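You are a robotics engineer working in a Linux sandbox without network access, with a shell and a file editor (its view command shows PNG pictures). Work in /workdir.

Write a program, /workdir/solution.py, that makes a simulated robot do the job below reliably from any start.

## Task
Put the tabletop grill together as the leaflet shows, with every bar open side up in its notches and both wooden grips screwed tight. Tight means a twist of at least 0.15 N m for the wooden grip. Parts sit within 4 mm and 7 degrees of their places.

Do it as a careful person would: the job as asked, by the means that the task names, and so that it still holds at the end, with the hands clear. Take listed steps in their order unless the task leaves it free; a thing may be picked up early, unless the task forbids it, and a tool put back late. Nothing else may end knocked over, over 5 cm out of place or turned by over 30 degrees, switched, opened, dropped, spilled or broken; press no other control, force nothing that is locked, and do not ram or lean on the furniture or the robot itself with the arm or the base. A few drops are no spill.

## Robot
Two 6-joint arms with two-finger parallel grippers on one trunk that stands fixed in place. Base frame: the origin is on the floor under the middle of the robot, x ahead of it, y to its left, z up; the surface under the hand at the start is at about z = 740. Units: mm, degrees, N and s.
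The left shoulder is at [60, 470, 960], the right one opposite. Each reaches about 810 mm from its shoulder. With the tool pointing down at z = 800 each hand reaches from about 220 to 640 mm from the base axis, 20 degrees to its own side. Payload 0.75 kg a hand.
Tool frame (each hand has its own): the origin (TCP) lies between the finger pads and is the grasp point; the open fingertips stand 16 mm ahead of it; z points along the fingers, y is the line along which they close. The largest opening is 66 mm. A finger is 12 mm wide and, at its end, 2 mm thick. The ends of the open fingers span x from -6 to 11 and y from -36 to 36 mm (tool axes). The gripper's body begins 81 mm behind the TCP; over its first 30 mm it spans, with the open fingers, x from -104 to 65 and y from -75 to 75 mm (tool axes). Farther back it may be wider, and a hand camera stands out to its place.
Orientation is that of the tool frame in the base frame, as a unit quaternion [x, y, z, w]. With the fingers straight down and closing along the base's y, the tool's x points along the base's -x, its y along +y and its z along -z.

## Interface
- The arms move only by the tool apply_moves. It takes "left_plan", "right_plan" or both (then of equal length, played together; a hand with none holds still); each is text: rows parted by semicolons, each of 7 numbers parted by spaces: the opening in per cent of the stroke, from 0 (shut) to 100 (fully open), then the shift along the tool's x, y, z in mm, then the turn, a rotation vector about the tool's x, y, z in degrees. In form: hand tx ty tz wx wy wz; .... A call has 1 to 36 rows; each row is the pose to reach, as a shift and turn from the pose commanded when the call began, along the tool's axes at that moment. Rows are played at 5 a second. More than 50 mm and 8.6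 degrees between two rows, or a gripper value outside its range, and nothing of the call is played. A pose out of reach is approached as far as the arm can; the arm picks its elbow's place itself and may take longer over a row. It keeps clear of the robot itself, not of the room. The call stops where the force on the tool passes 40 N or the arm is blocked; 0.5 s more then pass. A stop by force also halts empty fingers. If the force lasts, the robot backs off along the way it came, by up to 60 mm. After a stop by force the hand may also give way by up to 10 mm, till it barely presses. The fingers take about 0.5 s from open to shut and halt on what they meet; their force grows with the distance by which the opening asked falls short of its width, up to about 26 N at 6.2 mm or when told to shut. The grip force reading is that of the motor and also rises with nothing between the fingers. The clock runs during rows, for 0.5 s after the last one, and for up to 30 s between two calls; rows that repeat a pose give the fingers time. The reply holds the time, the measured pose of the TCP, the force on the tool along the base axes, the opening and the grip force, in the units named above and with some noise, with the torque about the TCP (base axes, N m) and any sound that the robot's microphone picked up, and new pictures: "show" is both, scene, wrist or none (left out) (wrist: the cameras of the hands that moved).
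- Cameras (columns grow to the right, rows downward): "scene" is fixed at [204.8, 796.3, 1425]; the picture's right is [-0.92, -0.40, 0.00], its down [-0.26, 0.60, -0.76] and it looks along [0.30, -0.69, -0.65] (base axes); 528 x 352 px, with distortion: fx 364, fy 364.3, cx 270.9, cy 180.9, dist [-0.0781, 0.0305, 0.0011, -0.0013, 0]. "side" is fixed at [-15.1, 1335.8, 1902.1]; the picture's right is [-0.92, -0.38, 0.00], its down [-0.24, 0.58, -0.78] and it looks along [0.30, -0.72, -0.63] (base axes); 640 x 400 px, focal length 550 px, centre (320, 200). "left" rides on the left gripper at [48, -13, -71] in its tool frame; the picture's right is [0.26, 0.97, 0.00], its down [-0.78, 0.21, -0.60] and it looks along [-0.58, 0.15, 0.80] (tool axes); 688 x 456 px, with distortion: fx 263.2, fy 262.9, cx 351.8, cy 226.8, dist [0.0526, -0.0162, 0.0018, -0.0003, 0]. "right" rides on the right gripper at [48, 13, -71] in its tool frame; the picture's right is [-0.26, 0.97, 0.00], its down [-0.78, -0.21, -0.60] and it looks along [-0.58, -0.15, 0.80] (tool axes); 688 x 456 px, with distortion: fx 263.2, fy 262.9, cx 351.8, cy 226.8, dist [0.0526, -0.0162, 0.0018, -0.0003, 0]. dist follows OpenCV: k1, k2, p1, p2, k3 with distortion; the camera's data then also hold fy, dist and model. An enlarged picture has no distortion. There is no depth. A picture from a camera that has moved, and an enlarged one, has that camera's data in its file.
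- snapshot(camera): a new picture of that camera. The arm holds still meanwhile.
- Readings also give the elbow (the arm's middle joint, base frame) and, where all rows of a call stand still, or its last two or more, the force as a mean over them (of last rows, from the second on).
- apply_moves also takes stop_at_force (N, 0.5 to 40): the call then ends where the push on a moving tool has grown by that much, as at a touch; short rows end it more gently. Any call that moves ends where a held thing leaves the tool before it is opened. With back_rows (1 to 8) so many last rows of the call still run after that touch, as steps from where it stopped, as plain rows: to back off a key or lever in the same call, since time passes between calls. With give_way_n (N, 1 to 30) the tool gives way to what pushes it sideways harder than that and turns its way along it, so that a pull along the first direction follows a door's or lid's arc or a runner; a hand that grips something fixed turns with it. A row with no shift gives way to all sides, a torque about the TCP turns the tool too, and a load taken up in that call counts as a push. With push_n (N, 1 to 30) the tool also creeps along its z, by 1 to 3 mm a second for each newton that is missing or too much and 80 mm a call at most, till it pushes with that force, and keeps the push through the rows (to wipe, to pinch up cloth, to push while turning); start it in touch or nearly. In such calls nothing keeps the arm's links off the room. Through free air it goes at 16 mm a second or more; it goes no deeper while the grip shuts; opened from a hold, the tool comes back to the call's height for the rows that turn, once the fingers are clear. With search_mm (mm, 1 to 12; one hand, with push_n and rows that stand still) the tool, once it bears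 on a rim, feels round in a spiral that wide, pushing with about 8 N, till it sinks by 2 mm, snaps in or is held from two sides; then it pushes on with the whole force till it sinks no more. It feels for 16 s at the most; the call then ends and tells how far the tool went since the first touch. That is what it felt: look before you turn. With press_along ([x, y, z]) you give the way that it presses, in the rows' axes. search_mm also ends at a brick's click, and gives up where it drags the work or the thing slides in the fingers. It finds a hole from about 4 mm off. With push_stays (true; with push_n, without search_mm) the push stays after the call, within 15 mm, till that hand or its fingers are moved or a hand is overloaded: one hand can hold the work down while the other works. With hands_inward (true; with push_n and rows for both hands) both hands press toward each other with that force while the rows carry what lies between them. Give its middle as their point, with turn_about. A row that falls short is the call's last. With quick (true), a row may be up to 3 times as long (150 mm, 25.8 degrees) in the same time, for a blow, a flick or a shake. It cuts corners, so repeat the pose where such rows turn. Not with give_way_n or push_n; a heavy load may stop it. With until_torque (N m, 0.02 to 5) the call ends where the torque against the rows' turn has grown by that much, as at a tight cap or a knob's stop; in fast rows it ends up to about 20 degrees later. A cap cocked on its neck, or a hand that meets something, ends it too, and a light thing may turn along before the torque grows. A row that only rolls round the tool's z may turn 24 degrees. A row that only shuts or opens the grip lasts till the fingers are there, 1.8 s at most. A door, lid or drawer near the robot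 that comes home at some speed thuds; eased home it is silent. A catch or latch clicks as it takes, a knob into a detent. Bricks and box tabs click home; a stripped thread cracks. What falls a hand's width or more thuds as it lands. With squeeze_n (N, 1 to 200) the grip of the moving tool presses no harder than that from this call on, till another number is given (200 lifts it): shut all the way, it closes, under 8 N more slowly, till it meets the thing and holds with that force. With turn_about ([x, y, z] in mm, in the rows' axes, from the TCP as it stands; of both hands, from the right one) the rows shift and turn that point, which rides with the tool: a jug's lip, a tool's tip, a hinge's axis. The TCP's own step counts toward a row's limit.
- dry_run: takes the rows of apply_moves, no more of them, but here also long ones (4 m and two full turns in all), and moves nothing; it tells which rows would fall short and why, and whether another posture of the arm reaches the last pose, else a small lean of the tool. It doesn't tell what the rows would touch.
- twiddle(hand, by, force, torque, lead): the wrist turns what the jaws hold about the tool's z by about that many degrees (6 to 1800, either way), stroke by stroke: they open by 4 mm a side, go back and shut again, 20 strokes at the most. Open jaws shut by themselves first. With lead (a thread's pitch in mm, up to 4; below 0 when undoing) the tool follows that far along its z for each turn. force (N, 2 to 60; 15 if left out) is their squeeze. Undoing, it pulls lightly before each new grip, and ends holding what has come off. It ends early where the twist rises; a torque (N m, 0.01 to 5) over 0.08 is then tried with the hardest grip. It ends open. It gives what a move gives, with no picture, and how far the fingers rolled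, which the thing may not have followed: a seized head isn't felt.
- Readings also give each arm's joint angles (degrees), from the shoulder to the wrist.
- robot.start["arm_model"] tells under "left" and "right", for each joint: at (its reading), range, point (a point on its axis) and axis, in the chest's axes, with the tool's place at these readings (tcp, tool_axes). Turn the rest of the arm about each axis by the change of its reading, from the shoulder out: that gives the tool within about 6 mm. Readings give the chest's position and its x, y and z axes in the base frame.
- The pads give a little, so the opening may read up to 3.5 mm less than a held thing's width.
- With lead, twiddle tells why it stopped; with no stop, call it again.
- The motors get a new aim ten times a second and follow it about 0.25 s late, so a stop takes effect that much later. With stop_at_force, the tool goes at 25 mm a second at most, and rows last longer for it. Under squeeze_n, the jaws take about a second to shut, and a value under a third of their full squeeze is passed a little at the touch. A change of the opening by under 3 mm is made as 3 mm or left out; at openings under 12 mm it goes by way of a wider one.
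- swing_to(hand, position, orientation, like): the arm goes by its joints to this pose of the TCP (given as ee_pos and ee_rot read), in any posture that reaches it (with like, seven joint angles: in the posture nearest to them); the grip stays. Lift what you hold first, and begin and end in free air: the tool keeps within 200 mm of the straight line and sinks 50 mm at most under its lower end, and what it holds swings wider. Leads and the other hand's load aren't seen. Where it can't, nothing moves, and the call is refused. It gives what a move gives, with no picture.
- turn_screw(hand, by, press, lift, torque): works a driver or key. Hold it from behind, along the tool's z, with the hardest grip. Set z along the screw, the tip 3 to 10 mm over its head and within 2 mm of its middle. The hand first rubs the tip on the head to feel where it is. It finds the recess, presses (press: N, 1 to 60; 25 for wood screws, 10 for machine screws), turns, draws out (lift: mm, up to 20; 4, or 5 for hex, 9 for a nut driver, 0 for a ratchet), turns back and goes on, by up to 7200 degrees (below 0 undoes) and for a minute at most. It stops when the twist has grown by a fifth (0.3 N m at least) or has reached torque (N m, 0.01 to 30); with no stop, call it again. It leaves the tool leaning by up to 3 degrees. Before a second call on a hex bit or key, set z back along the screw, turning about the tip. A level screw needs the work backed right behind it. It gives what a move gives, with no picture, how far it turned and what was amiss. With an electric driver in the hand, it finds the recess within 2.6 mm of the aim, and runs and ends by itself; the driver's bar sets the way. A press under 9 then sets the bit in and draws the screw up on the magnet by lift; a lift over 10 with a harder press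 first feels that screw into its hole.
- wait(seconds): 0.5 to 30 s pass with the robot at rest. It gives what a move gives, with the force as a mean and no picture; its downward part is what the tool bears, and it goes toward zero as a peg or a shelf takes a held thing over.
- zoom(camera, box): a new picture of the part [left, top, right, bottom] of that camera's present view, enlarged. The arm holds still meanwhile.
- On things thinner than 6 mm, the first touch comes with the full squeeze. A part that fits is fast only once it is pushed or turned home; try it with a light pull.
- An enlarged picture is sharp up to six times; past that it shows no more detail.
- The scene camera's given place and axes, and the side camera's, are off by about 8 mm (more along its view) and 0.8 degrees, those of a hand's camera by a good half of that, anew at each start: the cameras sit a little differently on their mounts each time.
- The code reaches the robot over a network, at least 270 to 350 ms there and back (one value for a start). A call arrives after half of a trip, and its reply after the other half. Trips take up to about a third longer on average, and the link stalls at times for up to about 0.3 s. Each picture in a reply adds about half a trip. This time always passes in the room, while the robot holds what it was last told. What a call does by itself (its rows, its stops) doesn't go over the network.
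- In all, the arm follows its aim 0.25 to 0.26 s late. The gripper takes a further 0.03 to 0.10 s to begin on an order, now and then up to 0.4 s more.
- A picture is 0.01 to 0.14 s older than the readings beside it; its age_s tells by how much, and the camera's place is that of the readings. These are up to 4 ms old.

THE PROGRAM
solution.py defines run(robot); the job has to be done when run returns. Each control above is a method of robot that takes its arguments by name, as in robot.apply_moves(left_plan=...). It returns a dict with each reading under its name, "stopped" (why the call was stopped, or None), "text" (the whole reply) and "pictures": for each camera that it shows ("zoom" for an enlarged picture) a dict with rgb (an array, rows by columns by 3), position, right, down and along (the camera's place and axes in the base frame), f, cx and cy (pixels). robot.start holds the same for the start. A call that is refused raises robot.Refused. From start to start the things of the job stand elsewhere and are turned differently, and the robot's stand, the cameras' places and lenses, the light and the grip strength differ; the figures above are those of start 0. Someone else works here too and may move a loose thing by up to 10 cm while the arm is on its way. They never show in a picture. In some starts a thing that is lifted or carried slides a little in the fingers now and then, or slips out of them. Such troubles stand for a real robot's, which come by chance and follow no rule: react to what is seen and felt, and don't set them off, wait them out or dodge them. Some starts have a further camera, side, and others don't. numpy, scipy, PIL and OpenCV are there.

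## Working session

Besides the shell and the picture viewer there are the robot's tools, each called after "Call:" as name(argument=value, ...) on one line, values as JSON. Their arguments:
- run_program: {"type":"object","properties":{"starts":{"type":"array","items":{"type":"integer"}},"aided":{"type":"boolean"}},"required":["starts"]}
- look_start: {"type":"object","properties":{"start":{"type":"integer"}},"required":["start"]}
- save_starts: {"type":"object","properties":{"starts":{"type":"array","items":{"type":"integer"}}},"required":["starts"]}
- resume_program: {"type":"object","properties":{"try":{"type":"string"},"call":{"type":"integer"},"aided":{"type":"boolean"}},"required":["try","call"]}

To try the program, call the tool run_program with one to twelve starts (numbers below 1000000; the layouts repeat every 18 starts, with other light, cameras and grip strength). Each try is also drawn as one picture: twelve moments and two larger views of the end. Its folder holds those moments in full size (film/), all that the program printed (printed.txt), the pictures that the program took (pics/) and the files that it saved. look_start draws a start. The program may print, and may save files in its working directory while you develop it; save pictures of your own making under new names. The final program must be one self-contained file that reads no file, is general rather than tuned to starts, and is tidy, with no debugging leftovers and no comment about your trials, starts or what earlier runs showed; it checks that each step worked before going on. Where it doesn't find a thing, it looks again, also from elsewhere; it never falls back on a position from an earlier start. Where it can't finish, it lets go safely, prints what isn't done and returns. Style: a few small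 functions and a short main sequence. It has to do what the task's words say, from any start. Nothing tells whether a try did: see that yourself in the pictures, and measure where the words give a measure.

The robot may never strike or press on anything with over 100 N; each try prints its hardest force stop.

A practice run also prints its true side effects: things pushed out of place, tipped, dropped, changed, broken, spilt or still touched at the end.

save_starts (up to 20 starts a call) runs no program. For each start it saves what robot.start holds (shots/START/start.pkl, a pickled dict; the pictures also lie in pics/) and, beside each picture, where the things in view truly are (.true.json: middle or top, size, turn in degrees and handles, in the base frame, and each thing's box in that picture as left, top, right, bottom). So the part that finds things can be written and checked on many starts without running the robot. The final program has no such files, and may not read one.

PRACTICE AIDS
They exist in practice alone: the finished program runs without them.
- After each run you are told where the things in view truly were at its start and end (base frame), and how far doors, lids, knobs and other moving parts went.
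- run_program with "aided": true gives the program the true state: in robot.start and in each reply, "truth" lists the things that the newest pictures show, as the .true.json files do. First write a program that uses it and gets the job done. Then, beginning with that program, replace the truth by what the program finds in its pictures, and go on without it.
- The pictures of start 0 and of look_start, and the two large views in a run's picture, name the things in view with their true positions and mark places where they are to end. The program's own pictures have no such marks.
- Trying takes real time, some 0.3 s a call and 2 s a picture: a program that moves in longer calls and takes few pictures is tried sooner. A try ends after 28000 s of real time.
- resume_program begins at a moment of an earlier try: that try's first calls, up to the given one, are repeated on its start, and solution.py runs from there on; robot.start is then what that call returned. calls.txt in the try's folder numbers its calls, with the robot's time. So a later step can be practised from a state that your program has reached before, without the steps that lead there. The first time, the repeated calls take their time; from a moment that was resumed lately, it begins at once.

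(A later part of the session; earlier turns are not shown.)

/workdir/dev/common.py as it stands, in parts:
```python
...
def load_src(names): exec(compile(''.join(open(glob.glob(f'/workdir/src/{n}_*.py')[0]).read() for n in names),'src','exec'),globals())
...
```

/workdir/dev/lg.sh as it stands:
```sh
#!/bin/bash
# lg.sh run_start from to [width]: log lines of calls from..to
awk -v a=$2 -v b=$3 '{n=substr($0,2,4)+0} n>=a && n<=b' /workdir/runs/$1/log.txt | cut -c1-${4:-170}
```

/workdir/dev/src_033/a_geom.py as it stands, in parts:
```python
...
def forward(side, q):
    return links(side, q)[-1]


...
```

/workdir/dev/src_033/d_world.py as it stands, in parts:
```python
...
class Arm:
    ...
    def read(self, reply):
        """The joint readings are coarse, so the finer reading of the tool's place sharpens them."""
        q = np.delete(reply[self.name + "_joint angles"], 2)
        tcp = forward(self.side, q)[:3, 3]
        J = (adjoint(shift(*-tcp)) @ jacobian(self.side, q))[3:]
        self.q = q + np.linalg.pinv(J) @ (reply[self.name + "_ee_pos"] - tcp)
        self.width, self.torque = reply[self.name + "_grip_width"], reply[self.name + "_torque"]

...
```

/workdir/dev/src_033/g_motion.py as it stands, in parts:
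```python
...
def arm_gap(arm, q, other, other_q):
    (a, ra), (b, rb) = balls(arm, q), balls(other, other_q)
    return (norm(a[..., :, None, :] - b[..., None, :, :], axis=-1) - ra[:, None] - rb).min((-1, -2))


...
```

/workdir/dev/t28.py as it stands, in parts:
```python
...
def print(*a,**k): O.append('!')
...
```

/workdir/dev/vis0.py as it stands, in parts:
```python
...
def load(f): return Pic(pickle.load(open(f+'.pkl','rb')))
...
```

```bash
cd /workdir; cat > /tmp/gap.py <<'E'
exec(open('/workdir/dev/common.py').read())
load_src('abcdefghijkl')
import sys
np.set_printoptions(precision=1, suppress=True, linewidth=200)
class A:
    def __init__(s,side): s.side=side; s.held=None
arms={'left':A(-1),'right':A(1)}
for run in sorted(glob.glob('/workdir/runs/033_start*')):
    M=pickle.load(open(run+'/moves.pkl','rb')); last={}
    prev=None
    for k,m in enumerate(M):
        name,q0,path,sense,aim,q,held,onward=m
        # a stroke shows as a move that begins at roll -160
        if name in last and abs(q0[5]*arms[name].side+159.5)<2 and len(last)==2 and onward:
            o='left' if name=='right' else 'right'
            qs=np.tile(q0,(32,1)); qs[:,5]=np.linspace(-160,148,32)*arms[name].side
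            g=arm_gap(arms[name],qs,arms[o],last[o])
            print(run[-3:],k,name,'tcp',forward(arms[name].side,q0)[:3,3],'other',forward(arms[o].side,last[o])[:3,3],'gap %.0f at %.0f'%(g.min(),qs[g.argmin(),5]*arms[name].side))
        last[name]=q
E
python3 /tmp/gap.py | awk '{k=$1" "$3" "$(NF-2); if(k!=p)print; p=k}'; sed -n 1,75p src/h_look.py
```

```text
126 388 right tcp [361.4 -64.3 812.9] other [ 384.9  124.3 1023. ] gap 61 at -31
128 355 left tcp [434.8 203.4 814.2] other [ 380.8   86.5 1029.1] gap 26 at 78
128 356 left tcp [434.2 200.9 817.1] other [ 380.8   86.5 1029.1] gap 22 at 88
128 357 left tcp [435.3 202.7 814.5] other [ 380.8   86.5 1029.1] gap 26 at 88
128 375 right tcp [ 423.8 -127.1  816.8] other [ 388.8  -12.1 1065.1] gap 37 at -160
128 377 right tcp [ 423.3 -128.   813.9] other [ 388.8  -12.1 1065.1] gap 36 at -160
128 378 right tcp [ 423.4 -128.8  814.7] other [ 388.8  -12.1 1065.1] gap 35 at -160
128 379 right tcp [ 423.3 -129.   813.4] other [ 388.8  -12.1 1065.1] gap 36 at -160
129 740 right tcp [453.4 -96.6 806.3] other [ 394.5   39.9 1026.4] gap 42 at -71
129 741 right tcp [454.8 -95.  819.1] other [ 394.5   39.9 1026.4] gap 30 at -71
129 742 right tcp [452.  -95.8 808.8] other [ 394.5   39.9 1026.4] gap 38 at -71
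129 743 right tcp [453.7 -93.3 813. ] other [ 394.5   39.9 1026.4] gap 34 at -71
129 744 right tcp [453.2 -94.4 809.5] other [ 394.5   39.9 1026.4] gap 37 at -71
129 745 right tcp [453.3 -97.3 810.7] other [ 394.5   39.9 1026.4] gap 38 at -71
129 746 right tcp [456.2 -94.4 815.1] other [ 394.5   39.9 1026.4] gap 33 at -71
129 747 right tcp [452.2 -97.4 809.3] other [ 394.5   39.9 1026.4] gap 39 at -71
130 466 left tcp [283.9 160.2 815.2] other [372.4  -1.5 978.1] gap 30 at 9
130 532 right tcp [493.6 -98.  814.9] other [ 340.3 -112.3  915.4] gap -11 at -140
130 533 right tcp [494.4 -98.1 814.4] other [ 340.3 -112.3  915.4] gap -14 at -140
130 534 right tcp [ 491.5 -101.9  813.5] other [ 340.3 -112.3  915.4] gap -15 at -140
132 491 left tcp [278.4 104.1 812.6] other [ 304.4  -31.  1034.4] gap 37 at 29
132 492 left tcp [282.5 102.5 813.5] other [ 304.4  -31.  1034.4] gap 35 at 29
132 511 right tcp [ 516.7 -133.9  811.4] other [519.7   8.5 947. ] gap -22 at -51
132 512 right tcp [ 517.7 -134.3  814.3] other [519.7   8.5 947. ] gap -23 at -51
132 513 right tcp [ 514.4 -138.   807.6] other [519.7   8.5 947. ] gap -18 at -51
132 514 right tcp [ 517.2 -136.   812.3] other [519.7   8.5 947. ] gap -20 at -51
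132 515 right tcp [ 514.8 -138.1  811.5] other [519.7   8.5 947. ] gap -19 at -51
132 516 right tcp [ 514.2 -135.6  811.5] other [519.7   8.5 947. ] gap -21 at -51
133 428 left tcp [553.3 203.5 815. ] other [422.6 123.  989.5] gap 9 at 118
133 429 left tcp [554.2 202.8 817.2] other [422.6 123.  989.5] gap 7 at 118
133 466 right tcp [271.4  28.1 824.6] other [ 251.2  178.5 1011.8] gap 18 at -31
133 467 right tcp [269.6  21.1 816.6] other [ 251.2  178.5 1011.8] gap 28 at -31
133 483 left tcp [285.2  33.5 821.7] other [ 340.2 -420.1 1120.3] gap 333 at 19
133 484 left tcp [284.4  34.7 814.6] other [ 340.2 -420.1 1120.3] gap 338 at 19
133 485 left tcp [284.7  33.5 815.7] other [ 340.2 -420.1 1120.3] gap 337 at 19
133 486 left tcp [282.8  32.6 813.5] other [ 340.2 -420.1 1120.3] gap 338 at 19
133 487 left tcp [281.7  38.  814. ] other [ 340.2 -420.1 1120.3] gap 341 at 19
133 488 left tcp [284.2  35.2 815.1] other [ 340.2 -420.1 1120.3] gap 338 at 19
133 489 left tcp [284.3  32.5 815.4] other [ 340.2 -420.1 1120.3] gap 337 at 19
135 379 right tcp [ 418.4 -174.7  812.3] other [ 376.4  -26.9 1055.2] gap 59 at -160
135 380 right tcp [ 419.  -174.6  814.2] other [ 376.4  -26.9 1055.2] gap 58 at -160
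135 381 right tcp [ 416.8 -178.2  811.1] other [ 376.4  -26.9 1055.2] gap 59 at -160
135 382 right tcp [ 419.1 -172.3  815.4] other [ 376.4  -26.9 1055.2] gap 55 at -160
135 383 right tcp [ 416.3 -178.6  810.3] other [ 376.4  -26.9 1055.2] gap 58 at -160
135 384 right tcp [ 419.  -173.7  814.7] other [ 376.4  -26.9 1055.2] gap 55 at -160
135 385 right tcp [ 420.  -175.4  809.3] other [ 376.4  -26.9 1055.2] gap 61 at -160
139 436 left tcp [399.  103.5 810. ] other [ 449.6  -80.2 1001.6] gap 48 at 29
139 437 left tcp [402.3 100.8 813.6] other [ 449.6  -80.2 1001.6] gap 43 at 29
139 457 right tcp [ 409.8 -233.   810.8] other [ 357.3  -57.5 1018.2] gap 52 at -71
139 458 right tcp [ 413.4 -235.3  811.4] other [ 357.3  -57.5 1018.2] gap 54 at -71
139 459 right tcp [ 412.1 -232.3  812.4] other [ 357.3  -57.5 1018.2] gap 51 at -71
139 460 right tcp [ 412.1 -232.5  811.4] other [ 357.3  -57.5 1018.2] gap 52 at -71
140 530 right tcp [ 542.4 -173.   810.2] other [556.3  12.5 849.6] gap 46 at -51
140 531 right tcp [ 542.7 -171.9  806.9] other [556.3  12.5 849.6] gap 42 at -51
140 532 right tcp [ 542.3 -171.7  809.9] other [556.3  12.5 849.6] gap 44 at -51
140 533 right tcp [ 541.4 -171.8  807.8] other [556.3  12.5 849.6] gap 43 at -51
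140 556 left tcp [269.9  19.9 820.1] other [ 358.6  -91.1 1037.1] gap 34 at -11
140 557 left tcp [268.6  19.6 816.3] other [ 358.6  -91.1 1037.1] gap 38 at -11
140 558 left tcp [268.3  22.7 809.8] other [ 358.6  -91.1 1037.1] gap 45 at -11
140 559 left tcp [268.8  23.6 813.1] other [ 358.6  -91.1 1037.1] gap 42 at -11
140 560 left tcp [271.6  18.6 818.5] other [ 358.6  -91.1 1037.1] gap 35 at -11
140 561 left tcp [269.3  19.2 816.6] other [ 358.6  -91.1 1037.1] gap 37 at -11
141 375 left tcp [461.1 161.2 814.5] other [343.   57.9 985.7] gap 10 at 98
141 376 left tcp [460.7 163.  808.1] other [343.   57.9 985.7] gap 14 at 98
141 377 left tcp [464.2 160.8 808.3] other [343.   57.9 985.7] gap 16 at 98
141 378 left tcp [462.  162.5 805.6] other [343.   57.9 985.7] gap 17 at 98
141 379 left tcp [463.  160.8 815.7] other [343.   57.9 985.7] gap 10 at 98
141 380 left tcp [464.8 160.6 814.7] other [343.   57.9 985.7] gap 11 at 98
141 381 left tcp [465.1 159.7 814.9] other [343.   57.9 985.7] gap 12 at 108
141 382 left tcp [465.8 160.  813.4] other [343.   57.9 985.7] gap 13 at 108
141 383 left tcp [463.4 160.7 807.7] other [343.   57.9 985.7] gap 15 at 98
141 385 left tcp [465.5 158.8 816.2] other [343.   57.9 985.7] gap 10 at 98
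141 386 left tcp [464.5 160.9 814.3] other [343.   57.9 985.7] gap 12 at 98
141 387 left tcp [460.3 163.9 810.1] other [343.   57.9 985.7] gap 13 at 98
# ---------------------------------------------------------------- looking

WHOLE_TABLE = (500, 0, 560)


def viewpoint(world, arm, points, distances, elevations, unlike, thing=None):
    """Joint angles from which a hand camera sees the points well, and from another side than the directions unlike."""
    count, centre, other = 4000, points.mean(0), world.other(arm)
    azimuth, spin = RANDOM.uniform(-180, 180, (2, count))
    distance, elevation, pitch = (RANDOM.uniform(*ends, count) for ends in (distances, elevations, (14, 28)))
    cameras = (shift(*centre) @ turn("z", azimuth) @ turn("y", 90 - elevation) @ shift(z=distance) @ turn("x", 180)
               @ turn("z", spin) @ turn("x", -pitch))
    q = arm.joints(cameras @ inv(arm.lens()))
    costs = abs(q - arm.q).max(1) / 300 + abs(q[:, 3]) / 200 + distance / 500
    for direction in unlike:
        costs += np.maximum(0, unit(cameras[:, :3, 3] - centre) @ direction) ** 3
    costs[(joint_room(q) < 3) | (arm_gap(arm, q, other, other.q) < 25)] = np.inf
    relief, best = obstacles(world), (np.inf, None)
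    for k in np.argsort(costs)[:150]:
        if costs[k] < best[0] and relief.room(carry(arm.tool(q[k]), bulk(arm)), 10) > 25:
            view = View(arm.sample, arm, q[k], arm.width)
            seen = unhidden(view.picture, carry(inv(camera_of(view)), points), world.screens(view, thing))
            cost = costs[k] + 3 * (1 - len(seen) / len(points))
            if cost < best[0] and way(world, arm, q[k], relief):
                best = (cost, q[k])
    return best[1]


def take_picture(world, arm, points=None):
    """A picture by a hand camera, enlarged round the points if some are given."""
    order(world, "wait", seconds=0.5)
    if points is None:
        data = world.robot.snapshot(camera=arm.name)["pictures"][arm.name]
    else:
        pixels = arm.sample.project(carry(inv(arm.tool() @ arm.lens()), points)).clip(0, arm.sample.size)
        size = arm.sample.size * np.clip(((np.ptp(pixels, axis=0) + 24) / arm.sample.size).max(), 0.2, 0.9)
        corner = ((pixels.min(0) + pixels.max(0) - size) / 2).clip(0, arm.sample.size - size)
        data = world.robot.zoom(camera=arm.name, box=np.r_[corner, corner + size].round().tolist())["pictures"]["zoom"]
    return View(Picture(data, arm.cast), arm, inverse(arm.side, shift(*-arm.bias) @ arm.given_tool(data)), arm.width)


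def sight(view, point):
    return unit(camera_of(view)[:3, 3] - point)


def look_over(world, arm, area, earlier, enlarge=True):
    """A list with a view of an area (x, y, radius) from another side than the earlier views; empty if there is none."""
    points = np.concatenate([circle(*area[:2], 0, share * area[2], 8)[1:] for share in (0.5, 1)])
    points[:, 2] = np.maximum(TABLE + 20, 3 - relief_of(world.known()).room(points[:, None], 10))
    unlike = [sight(view, points.mean(0)) for view in earlier]
    q = viewpoint(world, arm, points, (1.2 * area[2] + 120, 1.6 * area[2] + 240), (45, 85), unlike)
    if q is None:
        return []
    travel(world, arm, q)
    return [take_picture(world, arm, np.concatenate([points, points - (0, 0, 25)]) if enlarge else None)]


def looker(world, y):
    """The arm on that side, unless its hand is full."""
    arm = world.arms[int(y < 0)]
    return world.other(arm) if arm.held and abs(y) < 250 else arm


def free_seats(world, kind):
    """Places made for a kind of part, on the boards or in the grill."""
    boards = [(world.box, kind.seats), (world.rack, RACK_SEATS if kind is GRILL_BAR else ()),
              (world.board, HOLDER_SEATS if kind is NOTCHED_BEARER else PEG_SEATS if kind is WOODEN_GRIP else ())]
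    seats = [board.pose @ seat for board, seats in boards if board.pose is not None for seat in seats]
    return [seat for seat in seats if not any(is_at(thing, seat, 10) for thing in world.known() if thing.kind is kind)]


def is_at(thing, place, within):
    """Whether a thing sits within so many millimetres, and twice as many degrees, of a place."""
    if thing.pose is None or thing.holder:
        return False
```

```bash
cd /workdir; grep -av "    move\|    nudge\|  see \|  roll \|    held\|  hunt" runs/033_start129/log.txt | cut -c1-170 | awk '{n=substr($0,2,4)+0} n>=100' | grep -a -n "" | sed -n 1,175p | cut -d: -f2- | grep -a -v "route\|lower " | sed -n 25,130p
```

```text
[ 237   569] inserted 0.8 grip15 [-0.23  0.12 -0.2   0.46 -0.64  0.8 ]
[ 237   569] let_go c=[423.9 287.9 765.8] yaw=51.1 tilt=0.3 seat0 [ -0.23   0.11   4.37  18.96  47.99 -18.2 ]
[ 240   574]   text apply_moves ['left hand out of reach, approached as far as the arm can: row 4 (row 4: the arm would meet the other arm; short by 14.0 mm and 0.0 degre
[ 240   574] TROUBLE a pose was out of reach
[ 241   575]   text apply_moves ['right hand out of reach, approached as far as the arm can: row 2 (row 2: the arm would meet the other arm; short by 30.0 mm and 2.0 degr
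[ 241   575] TROUBLE a pose was out of reach
[ 243   581] pick grip16 c=[ 728.3 -278.5  754.4] yaw=71.0 tilt=89.9
[ 257   609] picked w 49.3 [ 0.    0.22  0.    0.36  0.   -0.53]
[ 267   634] insert grip16 c=[414.  -87.1 775.6] yaw=-59.5 tilt=89.8 seat1 [ 77.95  44.65  -1.43 -20.88 -19.63  16.49]
[ 273   642] inserted 2.9 grip16 [ 0.58  0.02  0.16 -0.74  2.96 -1.5 ]
[ 273   642] let_go c=[419.1 -86.2 773.2] yaw=-59.3 tilt=90.5 seat1 [ 78.94  44.28  -0.87 -21.59 -14.43  14.43]
[ 280   650] relocated grip16 c=[420.2 -88.7 773.4] yaw=-59.7 tilt=90.9 seat1 [ 79.28  44.41  -1.75 -18.74 -13.29  14.79]
[ 280   650] PUT grip16 c=[420.2 -88.7 773.4] yaw=-59.7 tilt=90.9 seat1 [ 79.28  44.41  -1.75 -18.74 -13.29  14.79]
[ 280   650] pick grip16 c=[420.2 -88.7 773.4] yaw=-59.7 tilt=90.9 seat1 [ 79.28  44.41  -1.75 -18.74 -13.29  14.79]
[ 290   676] picked w 26.6 [ 0.   -0.02  0.   -0.94  0.   -1.15]
[ 297   694] insert grip16 c=[ 407.5 -221.5  778.3] yaw=97.7 tilt=1.2
[ 303   702] inserted 0.7 grip16 [-0.21 -0.28 -0.31  1.65 -2.22  0.67]
[ 303   702] let_go c=[ 411.2 -217.7  773.6] yaw=97.3 tilt=0.4
[ 310   710] relocated grip16 c=[ 411.4 -217.7  773.8] yaw=97.6 tilt=0.3
[ 310   710] PUT grip16 c=[ 411.4 -217.7  773.8] yaw=97.6 tilt=0.3
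[ 310   710] pick pan3 c=[ 465.9 -356.3  767.5] yaw=-40.9 tilt=0.2
[ 320   729] picked w 5.6 [ 0.    0.03  0.   -1.57  0.    0.38]
[ 329   756] insert pan3 c=[467.7  72.5 815. ] yaw=-88.6 tilt=0.9 seat0 [-0.15 -0.88 -0.34  1.55 -0.5   6.28]
[ 336   764] inserted -0.4 pan3 [ 0.04  0.9  -0.34 -1.31  1.27 -0.37]
[ 336   764] let_go c=[469.3  74.8 808.4] yaw=-88.6 tilt=0.9 seat0 [ 0.04  0.9  -0.34 -1.31  1.27 -0.37]
[ 343   773] relocated pan3 c=[469.3  74.6 808.4] yaw=-88.5 tilt=0.2 seat0 [ 0.21 -0.06 -0.24 -0.8   1.38 -0.39]
[ 343   773] PUT pan3 c=[469.3  74.6 808.4] yaw=-88.5 tilt=0.2 seat0 [ 0.21 -0.06 -0.24 -0.8   1.38 -0.39]
[ 343   773] INSPECT
[ 349   783] pick cup4 c=[ 607.9 -313.2  765.6] yaw=-14.9 tilt=0.1
[ 358   800] picked w 31.8 [ 0.    0.31  0.    0.44  0.   -0.71]
[ 366   820] insert cup4 c=[372.   68.2 787.5] yaw=16.3 tilt=0.7 seat0 [-0.34  0.62 -0.38 -0.98 -2.59 11.45]
[ 375   831] inserted -0.3 cup4 [-0.01  0.02 -0.14  0.07 -0.07 -0.31]
[ 375   831] let_go c=[372.1  70.8 775.7] yaw=16.6 tilt=0.0 seat0 [-0.01  0.02 -0.14  0.07 -0.07 -0.31]
[ 382   840] relocated cup4 c=[372.6  71.3 776.3] yaw=16.7 tilt=0.3 seat0 [-0.1   0.25 -0.    0.67  0.37  0.29]
[ 382   840] PUT cup4 c=[372.6  71.3 776.3] yaw=16.7 tilt=0.3 seat0 [-0.1   0.25 -0.    0.67  0.37  0.29]
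[ 382   840] INSPECT
[ 388   852] pick gutter5 c=[ 542.1 -236.7  756.7] yaw=178.0 tilt=0.6
[ 400   871] picked w 1.0 [ 0.   -0.38  0.   -1.23  0.    0.05]
[ 407   884] insert gutter5 c=[377.8  70.7 850.3] yaw=91.5 tilt=0.3 seat0 [ 0.33 -0.01 -0.05 -1.87  1.64 23.72]
[ 426   906] inserted 0.2 gutter5 [ 0.22  0.69  0.11  0.05 -1.97  0.17]
[ 426   906] let_go c=[381.4  72.8 826.7] yaw=91.7 tilt=0.7 seat0 [ 0.22  0.69  0.11  0.05 -1.97  0.17]
[ 433   915] relocated gutter5 c=[379.2  71.8 826.7] yaw=91.8 tilt=0.5 seat0 [ 0.47 -0.23  0.24 -0.56  0.52  0.15]
[ 433   915] PUT gutter5 c=[379.2  71.8 826.7] yaw=91.8 tilt=0.5 seat0 [ 0.47 -0.23  0.24 -0.56  0.52  0.15]
[ 433   915] INSPECT
[ 439   929] pick bearer6 c=[ 543.9 -194.9  766.8] yaw=-2.0 tilt=0.1
[ 448   947] picked w 3.8 [ 0.   -0.23  0.   -0.76  0.   -0.52]
[ 457   972] insert bearer6 c=[417.3  70.3 852.5] yaw=-88.8 tilt=0.8 seat1 [-0.51 -0.59 -0.54  2.51 -0.34 22.  ]
[ 470   988] inserted 0.5 bearer6 [ 0.19  0.55 -0.1  -0.89 -0.26  0.47]
[ 470   988] let_go c=[417.1  73.3 831. ] yaw=-88.4 tilt=0.6 seat1 [ 0.19  0.55 -0.1  -0.89 -0.26  0.47]
[ 477   997] relocated bearer6 c=[417.3  73.3 831. ] yaw=-88.1 tilt=0.5 seat1 [ 0.48  0.04  0.11 -0.82  0.    0.46]
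[ 477   997] PUT bearer6 c=[417.3  73.3 831. ] yaw=-88.1 tilt=0.5 seat1 [ 0.48  0.04  0.11 -0.82  0.    0.46]
[ 477   997] pick bearer6 c=[417.3  73.3 831. ] yaw=-88.1 tilt=0.5 seat1 [ 0.48  0.04  0.11 -0.82  0.    0.46]
[ 491  1025] picked w 3.8 [ 0.    0.03  0.    0.12  0.   -1.15]
[ 497  1037] insert bearer6 c=[515.7  77.2 854.5] yaw=-88.4 tilt=1.9 seat0 [-0.52 -1.78 -0.21 -1.05 -1.9  23.92]
[ 506  1048] inserted -0.2 bearer6 [ 0.21 -0.19  0.11  0.25  0.65 -0.2 ]
[ 506  1048] let_go c=[518.   75.4 830.4] yaw=-88.1 tilt=0.3 seat0 [ 0.21 -0.19  0.11  0.25  0.65 -0.2 ]
[ 513  1057] relocated bearer6 c=[517.8  75.4 831.1] yaw=-88.2 tilt=0.9 seat0 [-0.89 -0.07  0.02  0.23  0.02  0.46]
[ 513  1057] PUT bearer6 c=[517.8  75.4 831.1] yaw=-88.2 tilt=0.9 seat0 [-0.89 -0.07  0.02  0.23  0.02  0.46]
[ 513  1057] pick bearer7 c=[ 545.2 -157.   766.8] yaw=-2.0 tilt=0.0
[ 523  1079] picked w 3.8 [ 0.   -0.11  0.    0.24  0.   -1.62]
[ 531  1102] insert bearer7 c=[417.4  71.  852.8] yaw=-88.7 tilt=0.7 seat1 [-0.47 -0.52 -0.46  1.73 -0.28 22.21]
[ 539  1111] inserted 0.5 bearer7 [ 0.14  0.34 -0.1  -0.91  0.82  0.55]
[ 539  1111] let_go c=[418.3  73.4 831.1] yaw=-88.3 tilt=0.4 seat1 [ 0.14  0.34 -0.1  -0.91  0.82  0.55]
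[ 546  1120] relocated bearer7 c=[418.2  73.3 831.1] yaw=-88.2 tilt=0.5 seat1 [ 0.48  0.13  0.03 -0.81  0.92  0.58]
[ 546  1120] PUT bearer7 c=[418.2  73.3 831.1] yaw=-88.2 tilt=0.5 seat1 [ 0.48  0.13  0.03 -0.81  0.92  0.58]
[ 546  1120] INSPECT
[ 553  1136] pick bar14 c=[503.4 543.3 755.8] yaw=159.3 tilt=6.6
[ 564  1160] picked w 15.4 [ 0.   -0.09  0.   -0.23  0.   -1.22]
[ 573  1186] insert bar14 c=[467.7 -15.4 860.8] yaw=-178.0 tilt=0.8 seat6 [-0.76  0.35  0.21  2.43 -0.6  14.1 ]
[ 583  1198] inserted 0.6 bar14 [ 0.3   0.35 -0.09 -2.35  1.58  0.58]
[ 583  1198] let_go c=[472.6 -17.3 847.3] yaw=-178.3 tilt=0.5 seat6 [ 0.3   0.35 -0.09 -2.35  1.58  0.58]
[ 590  1207] relocated bar14 c=[472.1 -15.3 846. ] yaw=-178.6 tilt=3.1 seat6 [-3.16  0.08 -0.35 -2.04 -0.84 -0.74]
[ 590  1207] PUT bar14 c=[472.1 -15.3 846. ] yaw=-178.6 tilt=3.1 seat6 [-3.16  0.08 -0.35 -2.04 -0.84 -0.74]
[ 590  1207] pick bar12 c=[509.2 331.3 762.7] yaw=173.4 tilt=0.7
[ 602  1233] picked w 15.4 [ 0.   -0.18  0.   -0.83  0.    0.09]
[ 608  1243] insert bar12 c=[467.3  13.4 868.9] yaw=1.7 tilt=0.2 seat5 [ 0.02  0.22 -0.05 -1.92 -0.64 22.19]
[ 619  1257] inserted -0.2 bar12 [ 0.03 -0.1  -0.31  0.19 -0.46 -0.16]
[ 619  1257] let_go c=[469.4  13.6 846.5] yaw=1.5 tilt=0.1 seat5 [ 0.03 -0.1  -0.31  0.19 -0.46 -0.16]
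[ 626  1266] relocated bar12 c=[469.4  13.4 845.4] yaw=1.3 tilt=0.3 seat5 [-0.04 -0.21 -0.44  0.17 -0.72 -1.24]
[ 626  1266] PUT bar12 c=[469.4  13.4 845.4] yaw=1.3 tilt=0.3 seat5 [-0.04 -0.21 -0.44  0.17 -0.72 -1.24]
[ 626  1266] pick bar11 c=[515.8 390.8 762.4] yaw=173.4 tilt=0.9
[ 636  1286] picked w 15.4 [ 0.   -0.22  0.    0.05  0.   -1.68]
[ 642  1297] insert bar11 c=[467.2  44.4 865.5] yaw=1.4 tilt=0.4 seat4 [ 0.25  0.39 -0.38 -1.13  0.46 18.81]
[ 652  1309] inserted -0.1 bar11 [ 0.23 -0.48 -0.19  1.66 -0.16 -0.1 ]
[ 652  1309] let_go c=[469.9  43.9 846.6] yaw=1.6 tilt=0.6 seat4 [ 0.23 -0.48 -0.19  1.66 -0.16 -0.1 ]
[ 659  1318] relocated bar11 c=[469.3  43.5 847.4] yaw=1.5 tilt=0.1 seat4 [-0.04 -0.07 -0.28  1.08 -0.57  0.74]
[ 659  1318] PUT bar11 c=[469.3  43.5 847.4] yaw=1.5 tilt=0.1 seat4 [-0.04 -0.07 -0.28  1.08 -0.57  0.74]
[ 659  1318] pick bar13 c=[512.6 361.3 762.5] yaw=173.4 tilt=0.9
[ 669  1341] picked w 15.4 [ 0.   -0.15  0.    0.19  0.   -0.78]
[ 675  1354] insert bar13 c=[470.3  74.7 867.4] yaw=1.9 tilt=1.2 seat3 [ 0.95  0.72  0.11  2.96  0.66 20.67]
[ 684  1366] inserted -0.9 bar13 [-0.03 -0.31 -0.05  0.65  0.31 -0.92]
[ 684  1366] let_go c=[467.9  74.3 845.8] yaw=1.7 tilt=0.4 seat3 [-0.03 -0.31 -0.05  0.65  0.31 -0.92]
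[ 691  1374] relocated bar13 c=[467.6  73.7 847.1] yaw=1.6 tilt=0.2 seat3 [ 0.21  0.   -0.19  0.32 -0.33  0.37]
[ 691  1374] PUT bar13 c=[467.6  73.7 847.1] yaw=1.6 tilt=0.2 seat3 [ 0.21  0.   -0.19  0.32 -0.33  0.37]
```

```bash
cd /workdir; dev/lg.sh 033_start129 225 243 260 | grep -av "  hunt\|    held"; echo ......; dev/lg.sh 033_start129 700 1150 200 | grep -av "    move\|    nudge\|  see \|  roll \|    held\|  hunt\|lower \|let_go\|relocated" | head -90
```

```text
[ 225   548]   see 225 left f275 firebox0:42/0.68/0.3 bar8!:174/0.53/0.7 bar9:167/0.66/0.0 bar10:142/0.82/0.8 bar11!:119/0.53/0.2 bar12:54/0.96/0.4 bar13:96/1.00/0.5 bar14:113/0.66/0.5 grip15:69/0.72/0.7
[ 226   554]     move right 18 err [-0.23 -0.23 -1.36] 0.85 dq [ 0.12  0.18 -0.38 -0.5   0.88  0.03] F [-4.3, -11.2, 1.5] w 66.1
[ 228   555]   see 228 right f1057 firebox0:190/0.79/0.4 rack2:37/0.62/0.2 bar12!:150/0.45/0.7 bar13:87/0.76/0.8 grip15!:27/0.28/0.0
[ 228   555]   see 225 left f275 grip15:70/0.80/1.2
[ 228   555]   see 228 right f1057 grip15!:27/0.33/0.0
[ 229   560]     move right 5 err [ 1.34 -0.83 -1.06] 0.35 dq [-0.22 -0.1   0.28  0.35 -0.2  -0.06] F [-2.3, -22.7, -1.3] w 66.1
[ 231   561]   see 231 right f1152 firebox0:115/0.72/1.1 rack2:66/0.55/0.1 bar10:32/0.83/0.1 bar11:110/0.58/0.1 bar12!:53/0.49/0.2 bar13!:93/0.55/0.1 grip15:42/0.81/0.1
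[ 231   561] insert grip15 c=[424.2 290.1 768.6] yaw=51.5 tilt=4.0 seat0 [  0.02   4.04   4.78  19.08  49.3  -15.37]
[ 232   563]     nudge left moved [-0.7  -6.97  3.31] err [ 1.92 -4.24  3.43] max 4.7 elbow 110 F [1.7, -0.7, 1.6]
[ 233   564]     nudge left moved [-3.06  5.14 -4.64] err [-1.94  2.06 -1.18] max 2.9 elbow 110 F [-2.9, 1.5, 0.6]
[ 234   565]     nudge left moved [ 0.51 -2.09  0.34] err [-0.79  0.06 -0.81] max 0.8 elbow 110 F [0.9, -0.8, 2.3]
[ 235   567]     nudge left moved [ 0.3  -0.44  0.28] err [-0.19 -0.42 -0.51] max 0.6 elbow 110 F [2.5, -0.5, 0.4]
[ 236   568]     nudge left moved [ 2.05  0.43 -1.29] err [ 1.61 -0.6   3.16] max 1.8 elbow 110 F [0.6, -1.9, 3.2]
[ 237   569]     nudge left moved [-0.48  0.7  -0.94] err [ 0.79 -0.04  3.37] max 0.9 elbow 110 F [-3.0, 1.7, 8.5]
[ 237   569] inserted 0.8 grip15 [-0.23  0.12 -0.2   0.46 -0.64  0.8 ]
[ 237   569] let_go c=[423.9 287.9 765.8] yaw=51.1 tilt=0.3 seat0 [ -0.23   0.11   4.37  18.96  47.99 -18.2 ]
[ 239   572]     move left 6 err [ 0.35 -0.01 -0.5 ] 0.57 dq [-0.23 -0.12  0.15  0.28 -0.54 -0.1 ] F [-1.2, 1.5, -6.6] w 38.5
[ 240   574]   text apply_moves ['left hand out of reach, approached as far as the arm can: row 4 (row 4: the arm would meet the other arm; short by 14.0 mm and 0.0 degrees)']
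[ 240   574] TROUBLE a pose was out of reach
[ 241   575]   text apply_moves ['right hand out of reach, approached as far as the arm can: row 2 (row 2: the arm would meet the other arm; short by 30.0 mm and 2.0 degrees)']
[ 241   575] TROUBLE a pose was out of reach
[ 243   581]     move left 10 err [-0.15  0.82 -1.88] 0.34 dq [-0.14  0.03  0.31 -0.03 -0.11  0.1 ] F [1.2, -1.7, -6.9] w 66.1
[ 243   581] route grip15 2.4 left [  0.  -0.   0.   4.   0. -37.] goal
[ 243   581] route grip16 48.1 right [  -5. -125.  125.   -1.   -6.  -25.] relay [ 587. -275.  761.] -0.0
[ 243   581] route grip16 38.0 right [  -5. -125.  125.   -1.   -6.  -25.] relay [439. -74. 771.] 0.0
[ 243   581] pick grip16 c=[ 728.3 -278.5  754.4] yaw=71.0 tilt=89.9
......
[ 704  1396] picked w 15.4 [ 0.   -0.24  0.   -0.86  0.   -2.06]
[ 710  1408] insert bar8 c=[465.4 102.9 865.9] yaw=2.0 tilt=0.0 seat2 [ 0.02  0.04  0.19 -0.92 -1.02 19.23]
[ 720  1420] inserted 0.9 bar8 [-0.35 -0.08 -0.14  0.85 -0.73  0.86]
[ 727  1428] PUT bar8 c=[467.1 103.2 847.5] yaw=1.4 tilt=0.4 seat2 [-0.38 -0.17 -0.34  0.77 -0.9   0.82]
[ 727  1428] route bar9 2.6 left [ 0. -0.  0.  0.  0. -8.] goal
[ 727  1428] route bar10 4.6 left [ 0. -0.  0.  0.  0. -8.] goal
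[ 727  1428] pick bar9 c=[522.9 450.7 762.7] yaw=173.3 tilt=0.5
[ 736  1446] picked w 15.4 [ 0.    0.39  0.    0.36  0.   -2.54]
[ 742  1457] insert bar9 c=[465.6 133.6 868.4] yaw=1.7 tilt=0.5 seat1 [ 0.37 -0.28 -0.11  0.25 -0.33 21.72]
[ 749  1466] inserted -0.1 bar9 [-0.26 -0.27  0.01  0.54 -0.7  -0.07]
[ 756  1474] PUT bar9 c=[466.  133.3 847.3] yaw=1.5 tilt=0.4 seat1 [-0.4  -0.09 -0.24  0.63 -0.83  0.66]
[ 756  1474] route bar10 1.9 left [ 0. -8.  0.  0.  0. -9.] goal
[ 756  1474] pick bar10 c=[519.5 421.1 761.9] yaw=173.3 tilt=1.3
[ 766  1492] picked w 15.4 [ 0.   -0.15  0.    0.17  0.    0.05]
[ 772  1501] insert bar10 c=[462.1 164.7 868.5] yaw=1.5 tilt=0.6 seat0 [ 0.63 -0.   -0.28 -2.27  0.9  21.78]
[ 781  1512] inserted 0.3 bar10 [-0.06 -0.12 -0.13 -0.59 -0.58  0.3 ]
[ 788  1521] PUT bar10 c=[463.6 162.8 846.2] yaw=1.8 tilt=0.7 seat0 [ 0.71  0.14  0.07 -0.75  6.56 -0.49]
[ 788  1521] route bar10 5.3 left [ 0. -0.  0.  0.  0. -8.] goal
[ 788  1521] pick bar10 c=[463.6 162.8 846.2] yaw=1.8 tilt=0.7 seat0 [ 0.71  0.14  0.07 -0.75  6.56 -0.49]
[ 800  1540] picked w 15.4 [ 0.   -0.07  0.    0.86  0.   -0.52]
[ 806  1549] insert bar10 c=[464.4 164.9 866.1] yaw=1.9 tilt=0.6 seat0 [-0.04 -0.52  0.04  0.25  0.91 19.36]
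[ 814  1559] inserted -0.5 bar10 [-0.12 -0.17 -0.15  0.38 -0.33 -0.46]
[ 821  1568] PUT bar10 c=[464.6 165.5 846. ] yaw=1.5 tilt=5.9 seat0 [ 5.89 -0.39 -0.39  0.47  2.3  -0.71]
[ 821  1568] route bar10 6.5 left [  0.  -8.   0. -15.   0.  -9.] goal
[ 821  1568] pick bar10 c=[464.6 165.5 846. ] yaw=1.5 tilt=5.9 seat0 [ 5.89 -0.39 -0.39  0.47  2.3  -0.71]
[ 835  1595] picked w 15.4 [0.   0.35 0.   1.08 0.   1.47]
[ 841  1606] insert bar10 c=[463.  165.  867.4] yaw=2.2 tilt=0.6 seat0 [-0.56 -0.28  0.3  -1.12  1.2  20.71]
[ 851  1618] inserted 0.0 bar10 [ 0.14 -0.17  0.    0.23  0.46  0.04]
[ 858  1627] PUT bar10 c=[464.1 163.5 846. ] yaw=1.7 tilt=0.2 seat0 [-0.17 -0.07 -0.06  0.04 -6.97 -0.69]
[ 858  1627] route bar10 9.6 left [  0.  -8.   0.   0.   7. -10.] goal
[ 858  1627] pick bar10 c=[464.1 163.5 846. ] yaw=1.7 tilt=0.2 seat0 [-0.17 -0.07 -0.06  0.04 -6.97 -0.69]
[ 866  1641] picked w 2.1 [ 0.   -0.4   0.   -0.5   0.   -0.73]
[ 872  1650] insert bar10 c=[463.3 163.4 871. ] yaw=1.7 tilt=0.5 seat0 [ 0.05 -0.46 -0.1  -0.76 -0.49 24.39]
[ 895  1676] inserted 12.2 bar10 [ 0.23  0.06 -0.16  1.18 -4.12 12.21]
[ 895  1676] TROUBLE the bar does not go in
[ 895  1676] route bar10 0.4 left [-0. -7. -0. -0.  7. -6.] goal
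[ 907  1697] insert bar10 c=[465.  167.6 867.5] yaw=1.9 tilt=0.2 seat0 [ 0.11 -0.16  0.11  1.06  3.65 20.9 ]
[ 931  1725] inserted 14.9 bar10 [-0.41  0.27  0.14  1.18 -4.33 14.9 ]
[ 931  1725] TROUBLE the bar does not go in
[ 931  1725] route bar10 0.4 left [-0. -7. -0.  1.  7. -4.] goal
[ 937  1734] insert bar10 c=[460.5 163.2 868.7] yaw=1.9 tilt=0.4 seat0 [-0.35  0.19  0.12 -3.72 -0.71 22.04]
[ 960  1761] inserted 17.7 bar10 [-0.07  0.49 -0.05  0.25 -4.61 17.7 ]
[ 960  1761] TROUBLE the bar does not go in
[ 960  1761] route bar10 0.4 left [-1. -7. -0. -3.  7. -0.] goal
[ 960  1761] PUT_BACK bar10
[ 966  1770] insert bar10 c=[461.4 152.3 867.1] yaw=2.0 tilt=0.7 seat0 [ -0.26  -0.57   0.19  -3.   -11.58  20.51]
[ 993  1801] inserted 8.0 bar10 [-0.03  0.54 -0.06  0.24 -1.27  7.98]
[1000  1810] PUT bar10 c=[465.8 149.3 846.1] yaw=2.0 tilt=0.4 seat0 [  0.37  -0.05   0.07   1.14 -11.41  -0.52]
[1000  1810] route bar10 11.4 left [  0.  -0.   0.   0.   7. -10.] goal
[1000  1810] pick bar10 c=[465.8 149.3 846.1] yaw=2.0 tilt=0.4 seat0 [  0.37  -0.05   0.07   1.14 -11.41  -0.52]
[1013  1829] picked w 1.4 [ 0.    0.75  0.    0.51  0.   -0.78]
[1019  1838] insert bar10 c=[464.8 163.  865.6] yaw=2.2 tilt=0.4 seat0 [ 0.08 -0.31  0.19  0.85 -0.76 19.02]
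[1043  1865] inserted 8.1 bar10 [-0.29 -0.04 -0.32  0.49 -5.82  8.08]
[1043  1865] TROUBLE the bar does not go in
[1043  1865] route bar10 0.3 left [ 0. -0.  0.  1.  7. -9.] goal
[1049  1874] insert bar10 c=[455.1 165.8 867.1] yaw=1.9 tilt=0.3 seat0 [ 0.34  0.   -0.06 -8.86  2.38 20.43]
[1076  1904] inserted 5.0 bar10 [-0.59  0.06 -0.63  0.15 -7.74  5.  ]
[1083  1913] PUT bar10 c=[465.3 173.  848.8] yaw=9.8 tilt=9.5 seat0 [ 9.09 -2.69  8.05  1.79 10.34  2.22]
[1083  1913] route bar10 5.4 left [  0.   8.   0. -15.   0.  -9.] goal
[1083  1913] pick bar10 c=[465.3 173.  848.8] yaw=9.8 tilt=9.5 seat0 [ 9.09 -2.69  8.05  1.79 10.34  2.22]
[1091  1927] picked w 16.1 [ 0.   -0.26  0.   -0.3   0.   -3.75]
[1100  1940] insert bar10 c=[464.9 166.3 863.7] yaw=1.2 tilt=1.1 seat0 [-0.74 -0.68 -0.81  1.06  2.45 17.03]
[1110  1953] inserted -8.5 bar10 [-0.08 -0.31 -0.04  0.86  1.24 -8.51]
[1117  1962] PUT bar10 c=[464.4 164.  846.4] yaw=2.2 tilt=2.5 seat0 [ 2.49 -0.3   0.19  0.37  0.64 -0.32]
[1117  1962] INSPECT
[1123  1976] REEXAMINE bearer6 2 c=[517.5  75.2 831.2] yaw=-88.0 tilt=0.5 seat0 [-0.65  0.06  0.04  0.22  0.19  0.41]
[1126  1982] route bearer6 inf left [  0. -40.   0.  30.   0. -17.] goal
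[1126  1982] route bearer7 inf left [  0. -40.   0.  30.   0. -17.] goal
[1126  1982] SHOVE bearer6 c=[530.6  76.2 830.4] yaw=-94.1 tilt=0.5 seat0 [-0.54 -0.18 -5.95 -0.33 13.49 -0.38]
[1126  1982] shove left [527.2  196.91 838.98] [ 0.3  -0.02 -0.95] [64.04 -4.54  0.  ]
[1131  1995] FIND bearer6 (np.float64(530.4470536539126), np.float64(76.15128356037843))
[1134  2003] TROUBLE the bearer has moved
[1134  2003] INSPECT
[1140  2016] route grip15 1.9 left [  0.  -0.   0.   4.   0. -37.] goal
[1140  2016] route grip16 24.3 right [  0.  -0.   0.   4.   0. -37.] relay [ 388. -104.  757.] 1.0
[1140  2016] pick grip15 c=[422.9 288.6 765.6] yaw=51.1 tilt=0.8 seat0 [  0.25  -0.69   4.28  20.49  48.07 -18.38]
```

```bash
cd /workdir; dev/lg.sh 033_start129 781 790 330 | grep -av "    move\|nudge"; dev/lg.sh 033_start129 851 866 330 | grep -av "    move\|nudge"; ls runs/033_start129/v07[89]* runs/033_start129/v08[56]*; sed -n 130,278p src/f_search.py
```

```text
[ 781  1512] inserted 0.3 bar10 [-0.06 -0.12 -0.13 -0.59 -0.58  0.3 ]
[ 781  1512] let_go c=[463.8 163.4 847. ] yaw=1.6 tilt=0.2 seat0 [-0.06 -0.12 -0.13 -0.59 -0.58  0.3 ]
[ 788  1521]   see 786 left f275 firebox0:191/0.66/0.5 rack2:123/0.69/0.3 pan3!:149/0.46/0.5 bearer6:86/0.69/0.2 bearer7:26/0.84/0.1 bar8:192/0.81/0.2 bar9:269/0.68/0.1 bar11:90/0.66/0.1 bar12:70/0.79/0.5 bar13:99/0.79/0.1 grip15:92/0.69/0.0
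[ 788  1521]   see 788 right f753 firebox0:153/0.69/6.7 rack2:148/0.87/0.2 pan3!:51/0.39/0.1 gutter5:78/0.76/0.0 bearer6:64/0.43/0.3 bearer7!:75/0.33/0.1 bar8:504/0.58/0.4 bar9:512/0.65/1.9 bar11!:153/0.53/0.6 bar13:314/0.56/1.0 grip15:41/0.58/0.1
[ 788  1521]   hunt bar10 2 c=[463.6 162.8 846.2] yaw=1.8 tilt=0.7 seat0 [ 0.71  0.14  0.07 -0.75  6.56 -0.49]
[ 788  1521] relocated bar10 c=[463.6 162.8 846.2] yaw=1.8 tilt=0.7 seat0 [ 0.71  0.14  0.07 -0.75  6.56 -0.49]
[ 788  1521] PUT bar10 c=[463.6 162.8 846.2] yaw=1.8 tilt=0.7 seat0 [ 0.71  0.14  0.07 -0.75  6.56 -0.49]
[ 788  1521] route bar10 5.3 left [ 0. -0.  0.  0.  0. -8.] goal
[ 788  1521] pick bar10 c=[463.6 162.8 846.2] yaw=1.8 tilt=0.7 seat0 [ 0.71  0.14  0.07 -0.75  6.56 -0.49]
[ 851  1618] inserted 0.0 bar10 [ 0.14 -0.17  0.    0.23  0.46  0.04]
[ 851  1618] let_go c=[464.5 164.3 846.7] yaw=1.9 tilt=0.3 seat0 [ 0.14 -0.17  0.    0.23  0.46  0.04]
[ 858  1627]   see 856 left f275 firebox0:179/0.66/0.7 rack2:118/0.69/0.2 pan3:113/0.70/0.5 bearer6:87/0.63/0.2 bar8:186/0.74/0.6 bar9:247/0.77/0.3 bar11:95/0.66/0.2 bar12:77/0.63/0.3 bar13:101/0.76/0.3 grip15:93/0.72/0.1
[ 858  1627]   see 858 right f679 firebox0:160/0.65/6.1 rack2:139/0.89/0.3 gutter5!:55/0.54/0.1 bearer6!:77/0.42/0.1 bearer7!:48/0.40/0.1 bar8!:337/0.36/0.5 bar9!:491/0.43/1.0 bar13:156/0.62/0.9 grip15:35/0.94/0.1
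[ 858  1627]   hunt bar10 2 c=[464.1 163.5 846. ] yaw=1.7 tilt=0.2 seat0 [-0.17 -0.07 -0.06  0.04 -6.97 -0.69]
[ 858  1627] relocated bar10 c=[464.1 163.5 846. ] yaw=1.7 tilt=0.2 seat0 [-0.17 -0.07 -0.06  0.04 -6.97 -0.69]
[ 858  1627] PUT bar10 c=[464.1 163.5 846. ] yaw=1.7 tilt=0.2 seat0 [-0.17 -0.07 -0.06  0.04 -6.97 -0.69]
[ 858  1627] route bar10 9.6 left [  0.  -8.   0.   0.   7. -10.] goal
[ 858  1627] pick bar10 c=[464.1 163.5 846. ] yaw=1.7 tilt=0.2 seat0 [-0.17 -0.07 -0.06  0.04 -6.97 -0.69]
[ 861  1633]   see 861 left f275 firebox0:159/0.76/7.1 rack2:134/0.66/0.2 pan3:80/0.70/0.3 bearer6:74/0.57/0.3 bar8:176/0.76/0.7 bar9:267/0.67/0.0 bar10:282/0.66/7.0 bar11:94/0.67/0.2 bar12:73/0.69/0.2 bar13:105/0.72/0.3 grip15:92/0.68/0.0
[ 866  1641] picked w 2.1 [ 0.   -0.4   0.   -0.5   0.   -0.73]
[ 866  1641] lower bar10
runs/033_start129/v0786.jpg
runs/033_start129/v0788.jpg
runs/033_start129/v0791.jpg
runs/033_start129/v0793.jpg
runs/033_start129/v0856.jpg
runs/033_start129/v0858.jpg
runs/033_start129/v0861.jpg
runs/033_start129/v0869.jpg
        scores = np.concatenate([edge_scores(picture, shape, some, np.ceil(size * scale * 2.5) / 2) for some in batches(back @ poses)])
        found = distinct(poses, scores * (1 + picture.tint(carry(back @ poses, kind.core), kind.tint)), shape, 8 * size, 12 / size)
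        pivots = np.repeat([pose @ shift(*shape.middle) for _, pose in found], 60, 0)
        steps = RANDOM.normal(size=(4, len(pivots))) * size * (np.arange(len(pivots)) % 60 > 0)
        places = shift(*pivots[:, :3, 3].T)
        poses = shift(*steps[:2] * 0.7) @ places @ turn("z", steps[2] * 50 / shape.radius) @ inv(places) @ pivots
        poses = poses @ shift(steps[3] * shape.high[0] / 25) @ shift(*-shape.middle)
    return found[:3]


def distinct(poses, scores, shape, count, apart):
    """The best poses with their scores, leaving out those close to a better one."""
    ends = carry(poses, np.array([shape.middle, shape.high]))
    scores, found = scores.copy(), []
    while len(found) < count and scores.max() > -9:
        best = scores.argmax()
        found.append((scores[best], poses[best]))
        scores[norm(ends - ends[best], axis=2).max(1) < apart] = -9
    return found


def shows_much(world, view, thing):
    pose = world.relative(view, thing)[0]
    return norm(pose[:3, 3]) < FAR and len(edges_of(world, view, thing)[0]) > 0.35 * len(thing.shape.seen_from(inv(pose)[:3, 3]))


def confirm(world, thing, pose, spread, views, needed):
    """Places a thing and refines its pose in the views; returns the evidence for it, if so many of them bear it out.
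    Close views count most. A pose that is unusual, or in the air, counts less."""
    world.put(thing, pose, spread)
    marks, kind = [], thing.kind
    for view in views:
        fit = shows_much(world, view, thing) and world.fit(view, thing, SLACK)
        if fit:
            tint = view.picture.tint(carry(fit.pose, kind.core)[None], kind.tint)[0]
            marks.append((fit.count, fit.quality, tint, view.picture.focal[0] / norm(fit.pose[:3, 3])))
            if fit.quality > 0.8 * kind.least:
                world.learn(view, thing, fit)
    count, quality, tint, scale = np.reshape(marks, (-1, 4)).T
    if (quality > kind.least).sum() < needed or tint.mean() < 0 or count @ (quality - kind.least) < 0 or overlaps(world, thing):
        return 0
    evidence = (count * scale / scale.mean()) @ (quality - 0.8 * kind.least)
    points = carry(thing.pose, thing.shape.skin)
    if kind.grasps and (points[:, 2].min() < TABLE - 8 or borrows(world, thing, views)):
        return 0
    if not kind.grasps or spread is SEATED:
        return evidence
    floats = relief_of(world.known(thing)).room(points, 2) > 3
    return evidence * 0.9 ** sum([spread is ANYHOW, pose[2, 2] < 0.8, floats, floats])


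def overlaps(world, thing):
    """Whether a thing would take the room of another of its own sort, part or board. The pan has room for others."""
    points = carry(thing.pose, thing.shape.skin[::10])
    for other in world.known(thing):
        own = carry(inv(other.where()), points)
        alike = bool(other.kind.grasps) == bool(thing.kind.grasps) and other.kind is not COAL_PAN
        if alike and ((own > other.shape.low) & (own < other.shape.high)).all(1).mean() > 0.15:
            return True
    return False


def hunt(world, thing, trials, views, needed=1, least=0):
    """Settles on the best of the trials, each a pose, its spread and the view to begin with. True if one suits."""
    thing.pose = None
    before = world.save()
    best = (least, before)
    for pose, spread, first in trials:
        evidence = confirm(world, thing, pose, spread, [first] + [view for view in views if view is not first], needed)
        if evidence > best[0]:
            best = (evidence, world.save())
        world.restore(before)
    world.restore(best[1])
    return thing.pose is not None


def lies_flat(relief, shape, poses):
    """Whether all that is under a shape is level with its underside."""
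    points = carry(poses, shape.skin[::1 + len(shape.skin) // 60])
    points[..., 2] = points[..., 2].min(-1, keepdims=True)
    return abs(relief.room(points[..., None, :])).max(-1) < 1.5


def leeway(relief, kind, pose):
    """How far the true pose may be from a guess at which a thing rests."""
    return LEVEL if not kind.grasps else FLAT if lies_flat(relief, kind.shape, pose) else ANYHOW


def trials_in(world, views, kind, area):
    relief = relief_of(world.known())
    found = [(score, pose, view) for view in views for score, pose in guesses(world, view, kind, area)]
    found.sort(key=lambda guess: -guess[0])
    return [(pose, leeway(relief, kind, pose), view) for score, pose, view in found
            if score > (0.6 if kind.grasps else 0.35) * found[0][0]]


def leaning(world, views, kind, area):
    """Trials for a long part, which may lean on anything: lines in space along which all views show unexplained edges,
    refined by a random search."""
    if len(views) < 2 or not kind.grasps or kind.shape.high[0] < 86:
        return []
    shape, relief, count = kind.shape, obstacles(world), 600 * area[2] + 30000
    eyes = [(unexplained(world, view), inv(camera_of(view))) for view in views]
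    scales = [picture.focal[0] / norm(carry(back, np.array([[*area[:2], TABLE + 50]]))) for picture, back in eyes]
    x, y = (RANDOM.uniform(c - area[2], c + area[2], count) for c in area[:2])
    poses = shift(x, y, TABLE + RANDOM.uniform(2, 125, count)) @ turn("z", RANDOM.uniform(0, 180, count))
    poses = poses @ turn("y", RANDOM.normal(0, 9, count))
    axis = carry(poses, block(np.linspace(-0.95, 0.95, 12) * shape.high[0], [0], [0]))
    rests = (x > world.table[:, 0].min() + 10) & (relief.room(axis) > 0) & (relief.room(axis, 10) < 20)
    poses, scores = poses[rests], 1
    for (picture, back), scale in zip(eyes, scales):
        points = carry(back, axis[rests])
        normals = picture.normals(points, (back @ poses)[:, None, :3, 0])
        scores = scores * (0.02 + picture.rate(picture.project(points), normals, np.ceil(6 * scale)).clip(0))
    found = distinct(poses, scores, shape, 100, 35)
    for size in (3, 2.5, 2, 1.6, 1.3, 1, 0.8, 0.6):
        poses = np.repeat([pose for _, pose in found], 3000 // len(found), 0)
        poses = poses @ frame(RANDOM.normal(size=(len(poses), 6)) * size * (3 * size ** 2 + 3, 1.2, 1.2, 8, 1.6, 1.6))
        rates = [edge_scores(picture, shape, back @ poses @ shift(*-shape.middle), np.ceil(size * scale * 2.5) / 2)
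                 for (picture, back), scale in zip(eyes, scales)]
        found = distinct(poses, np.prod(np.clip(rates, 0.02, 1), 0), shape, 5 * size ** 2 + 8, 40)
    return [(pose @ shift(*-shape.middle), ANYHOW, views[-1]) for _, pose in found]


def best_fit(world, view, thing):
    """A known thing's fit in a view. A board that suits much better some way off has been pushed there."""
    fit = norm(world.relative(view, thing)[0][:3, 3]) < FAR and world.fit(view, thing, SLACK)
    if fit and not thing.kind.grasps and fit.count > 120 and fit.quality < 0.65:
        pushed = world.fit(view, thing, LEVEL)
        if pushed and pushed.count > 120 and pushed.quality > max(0.62, fit.quality + 0.17):
            world.loosen(thing, LEVEL)
            return pushed
    return fit


def observe(world, view, things=None):
    """Refines the known things that a view shows, and returns those that it bears out."""
    matched = []
    for thing in things or world.known():
        fit = best_fit(world, view, thing)
        if fit and fit.count > 25 and fit.quality > thing.kind.least:
            world.learn(view, thing, fit, (2, 2, 2, 3, 3, 2) if thing.kind.grasps else (0, 0, 1, 3, 3, 0))
            matched.append(thing)
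            thing.misses = 0
        elif fit and fit.count > 60 and shows_much(world, view, thing):
            thing.misses += 1
    return matched
```

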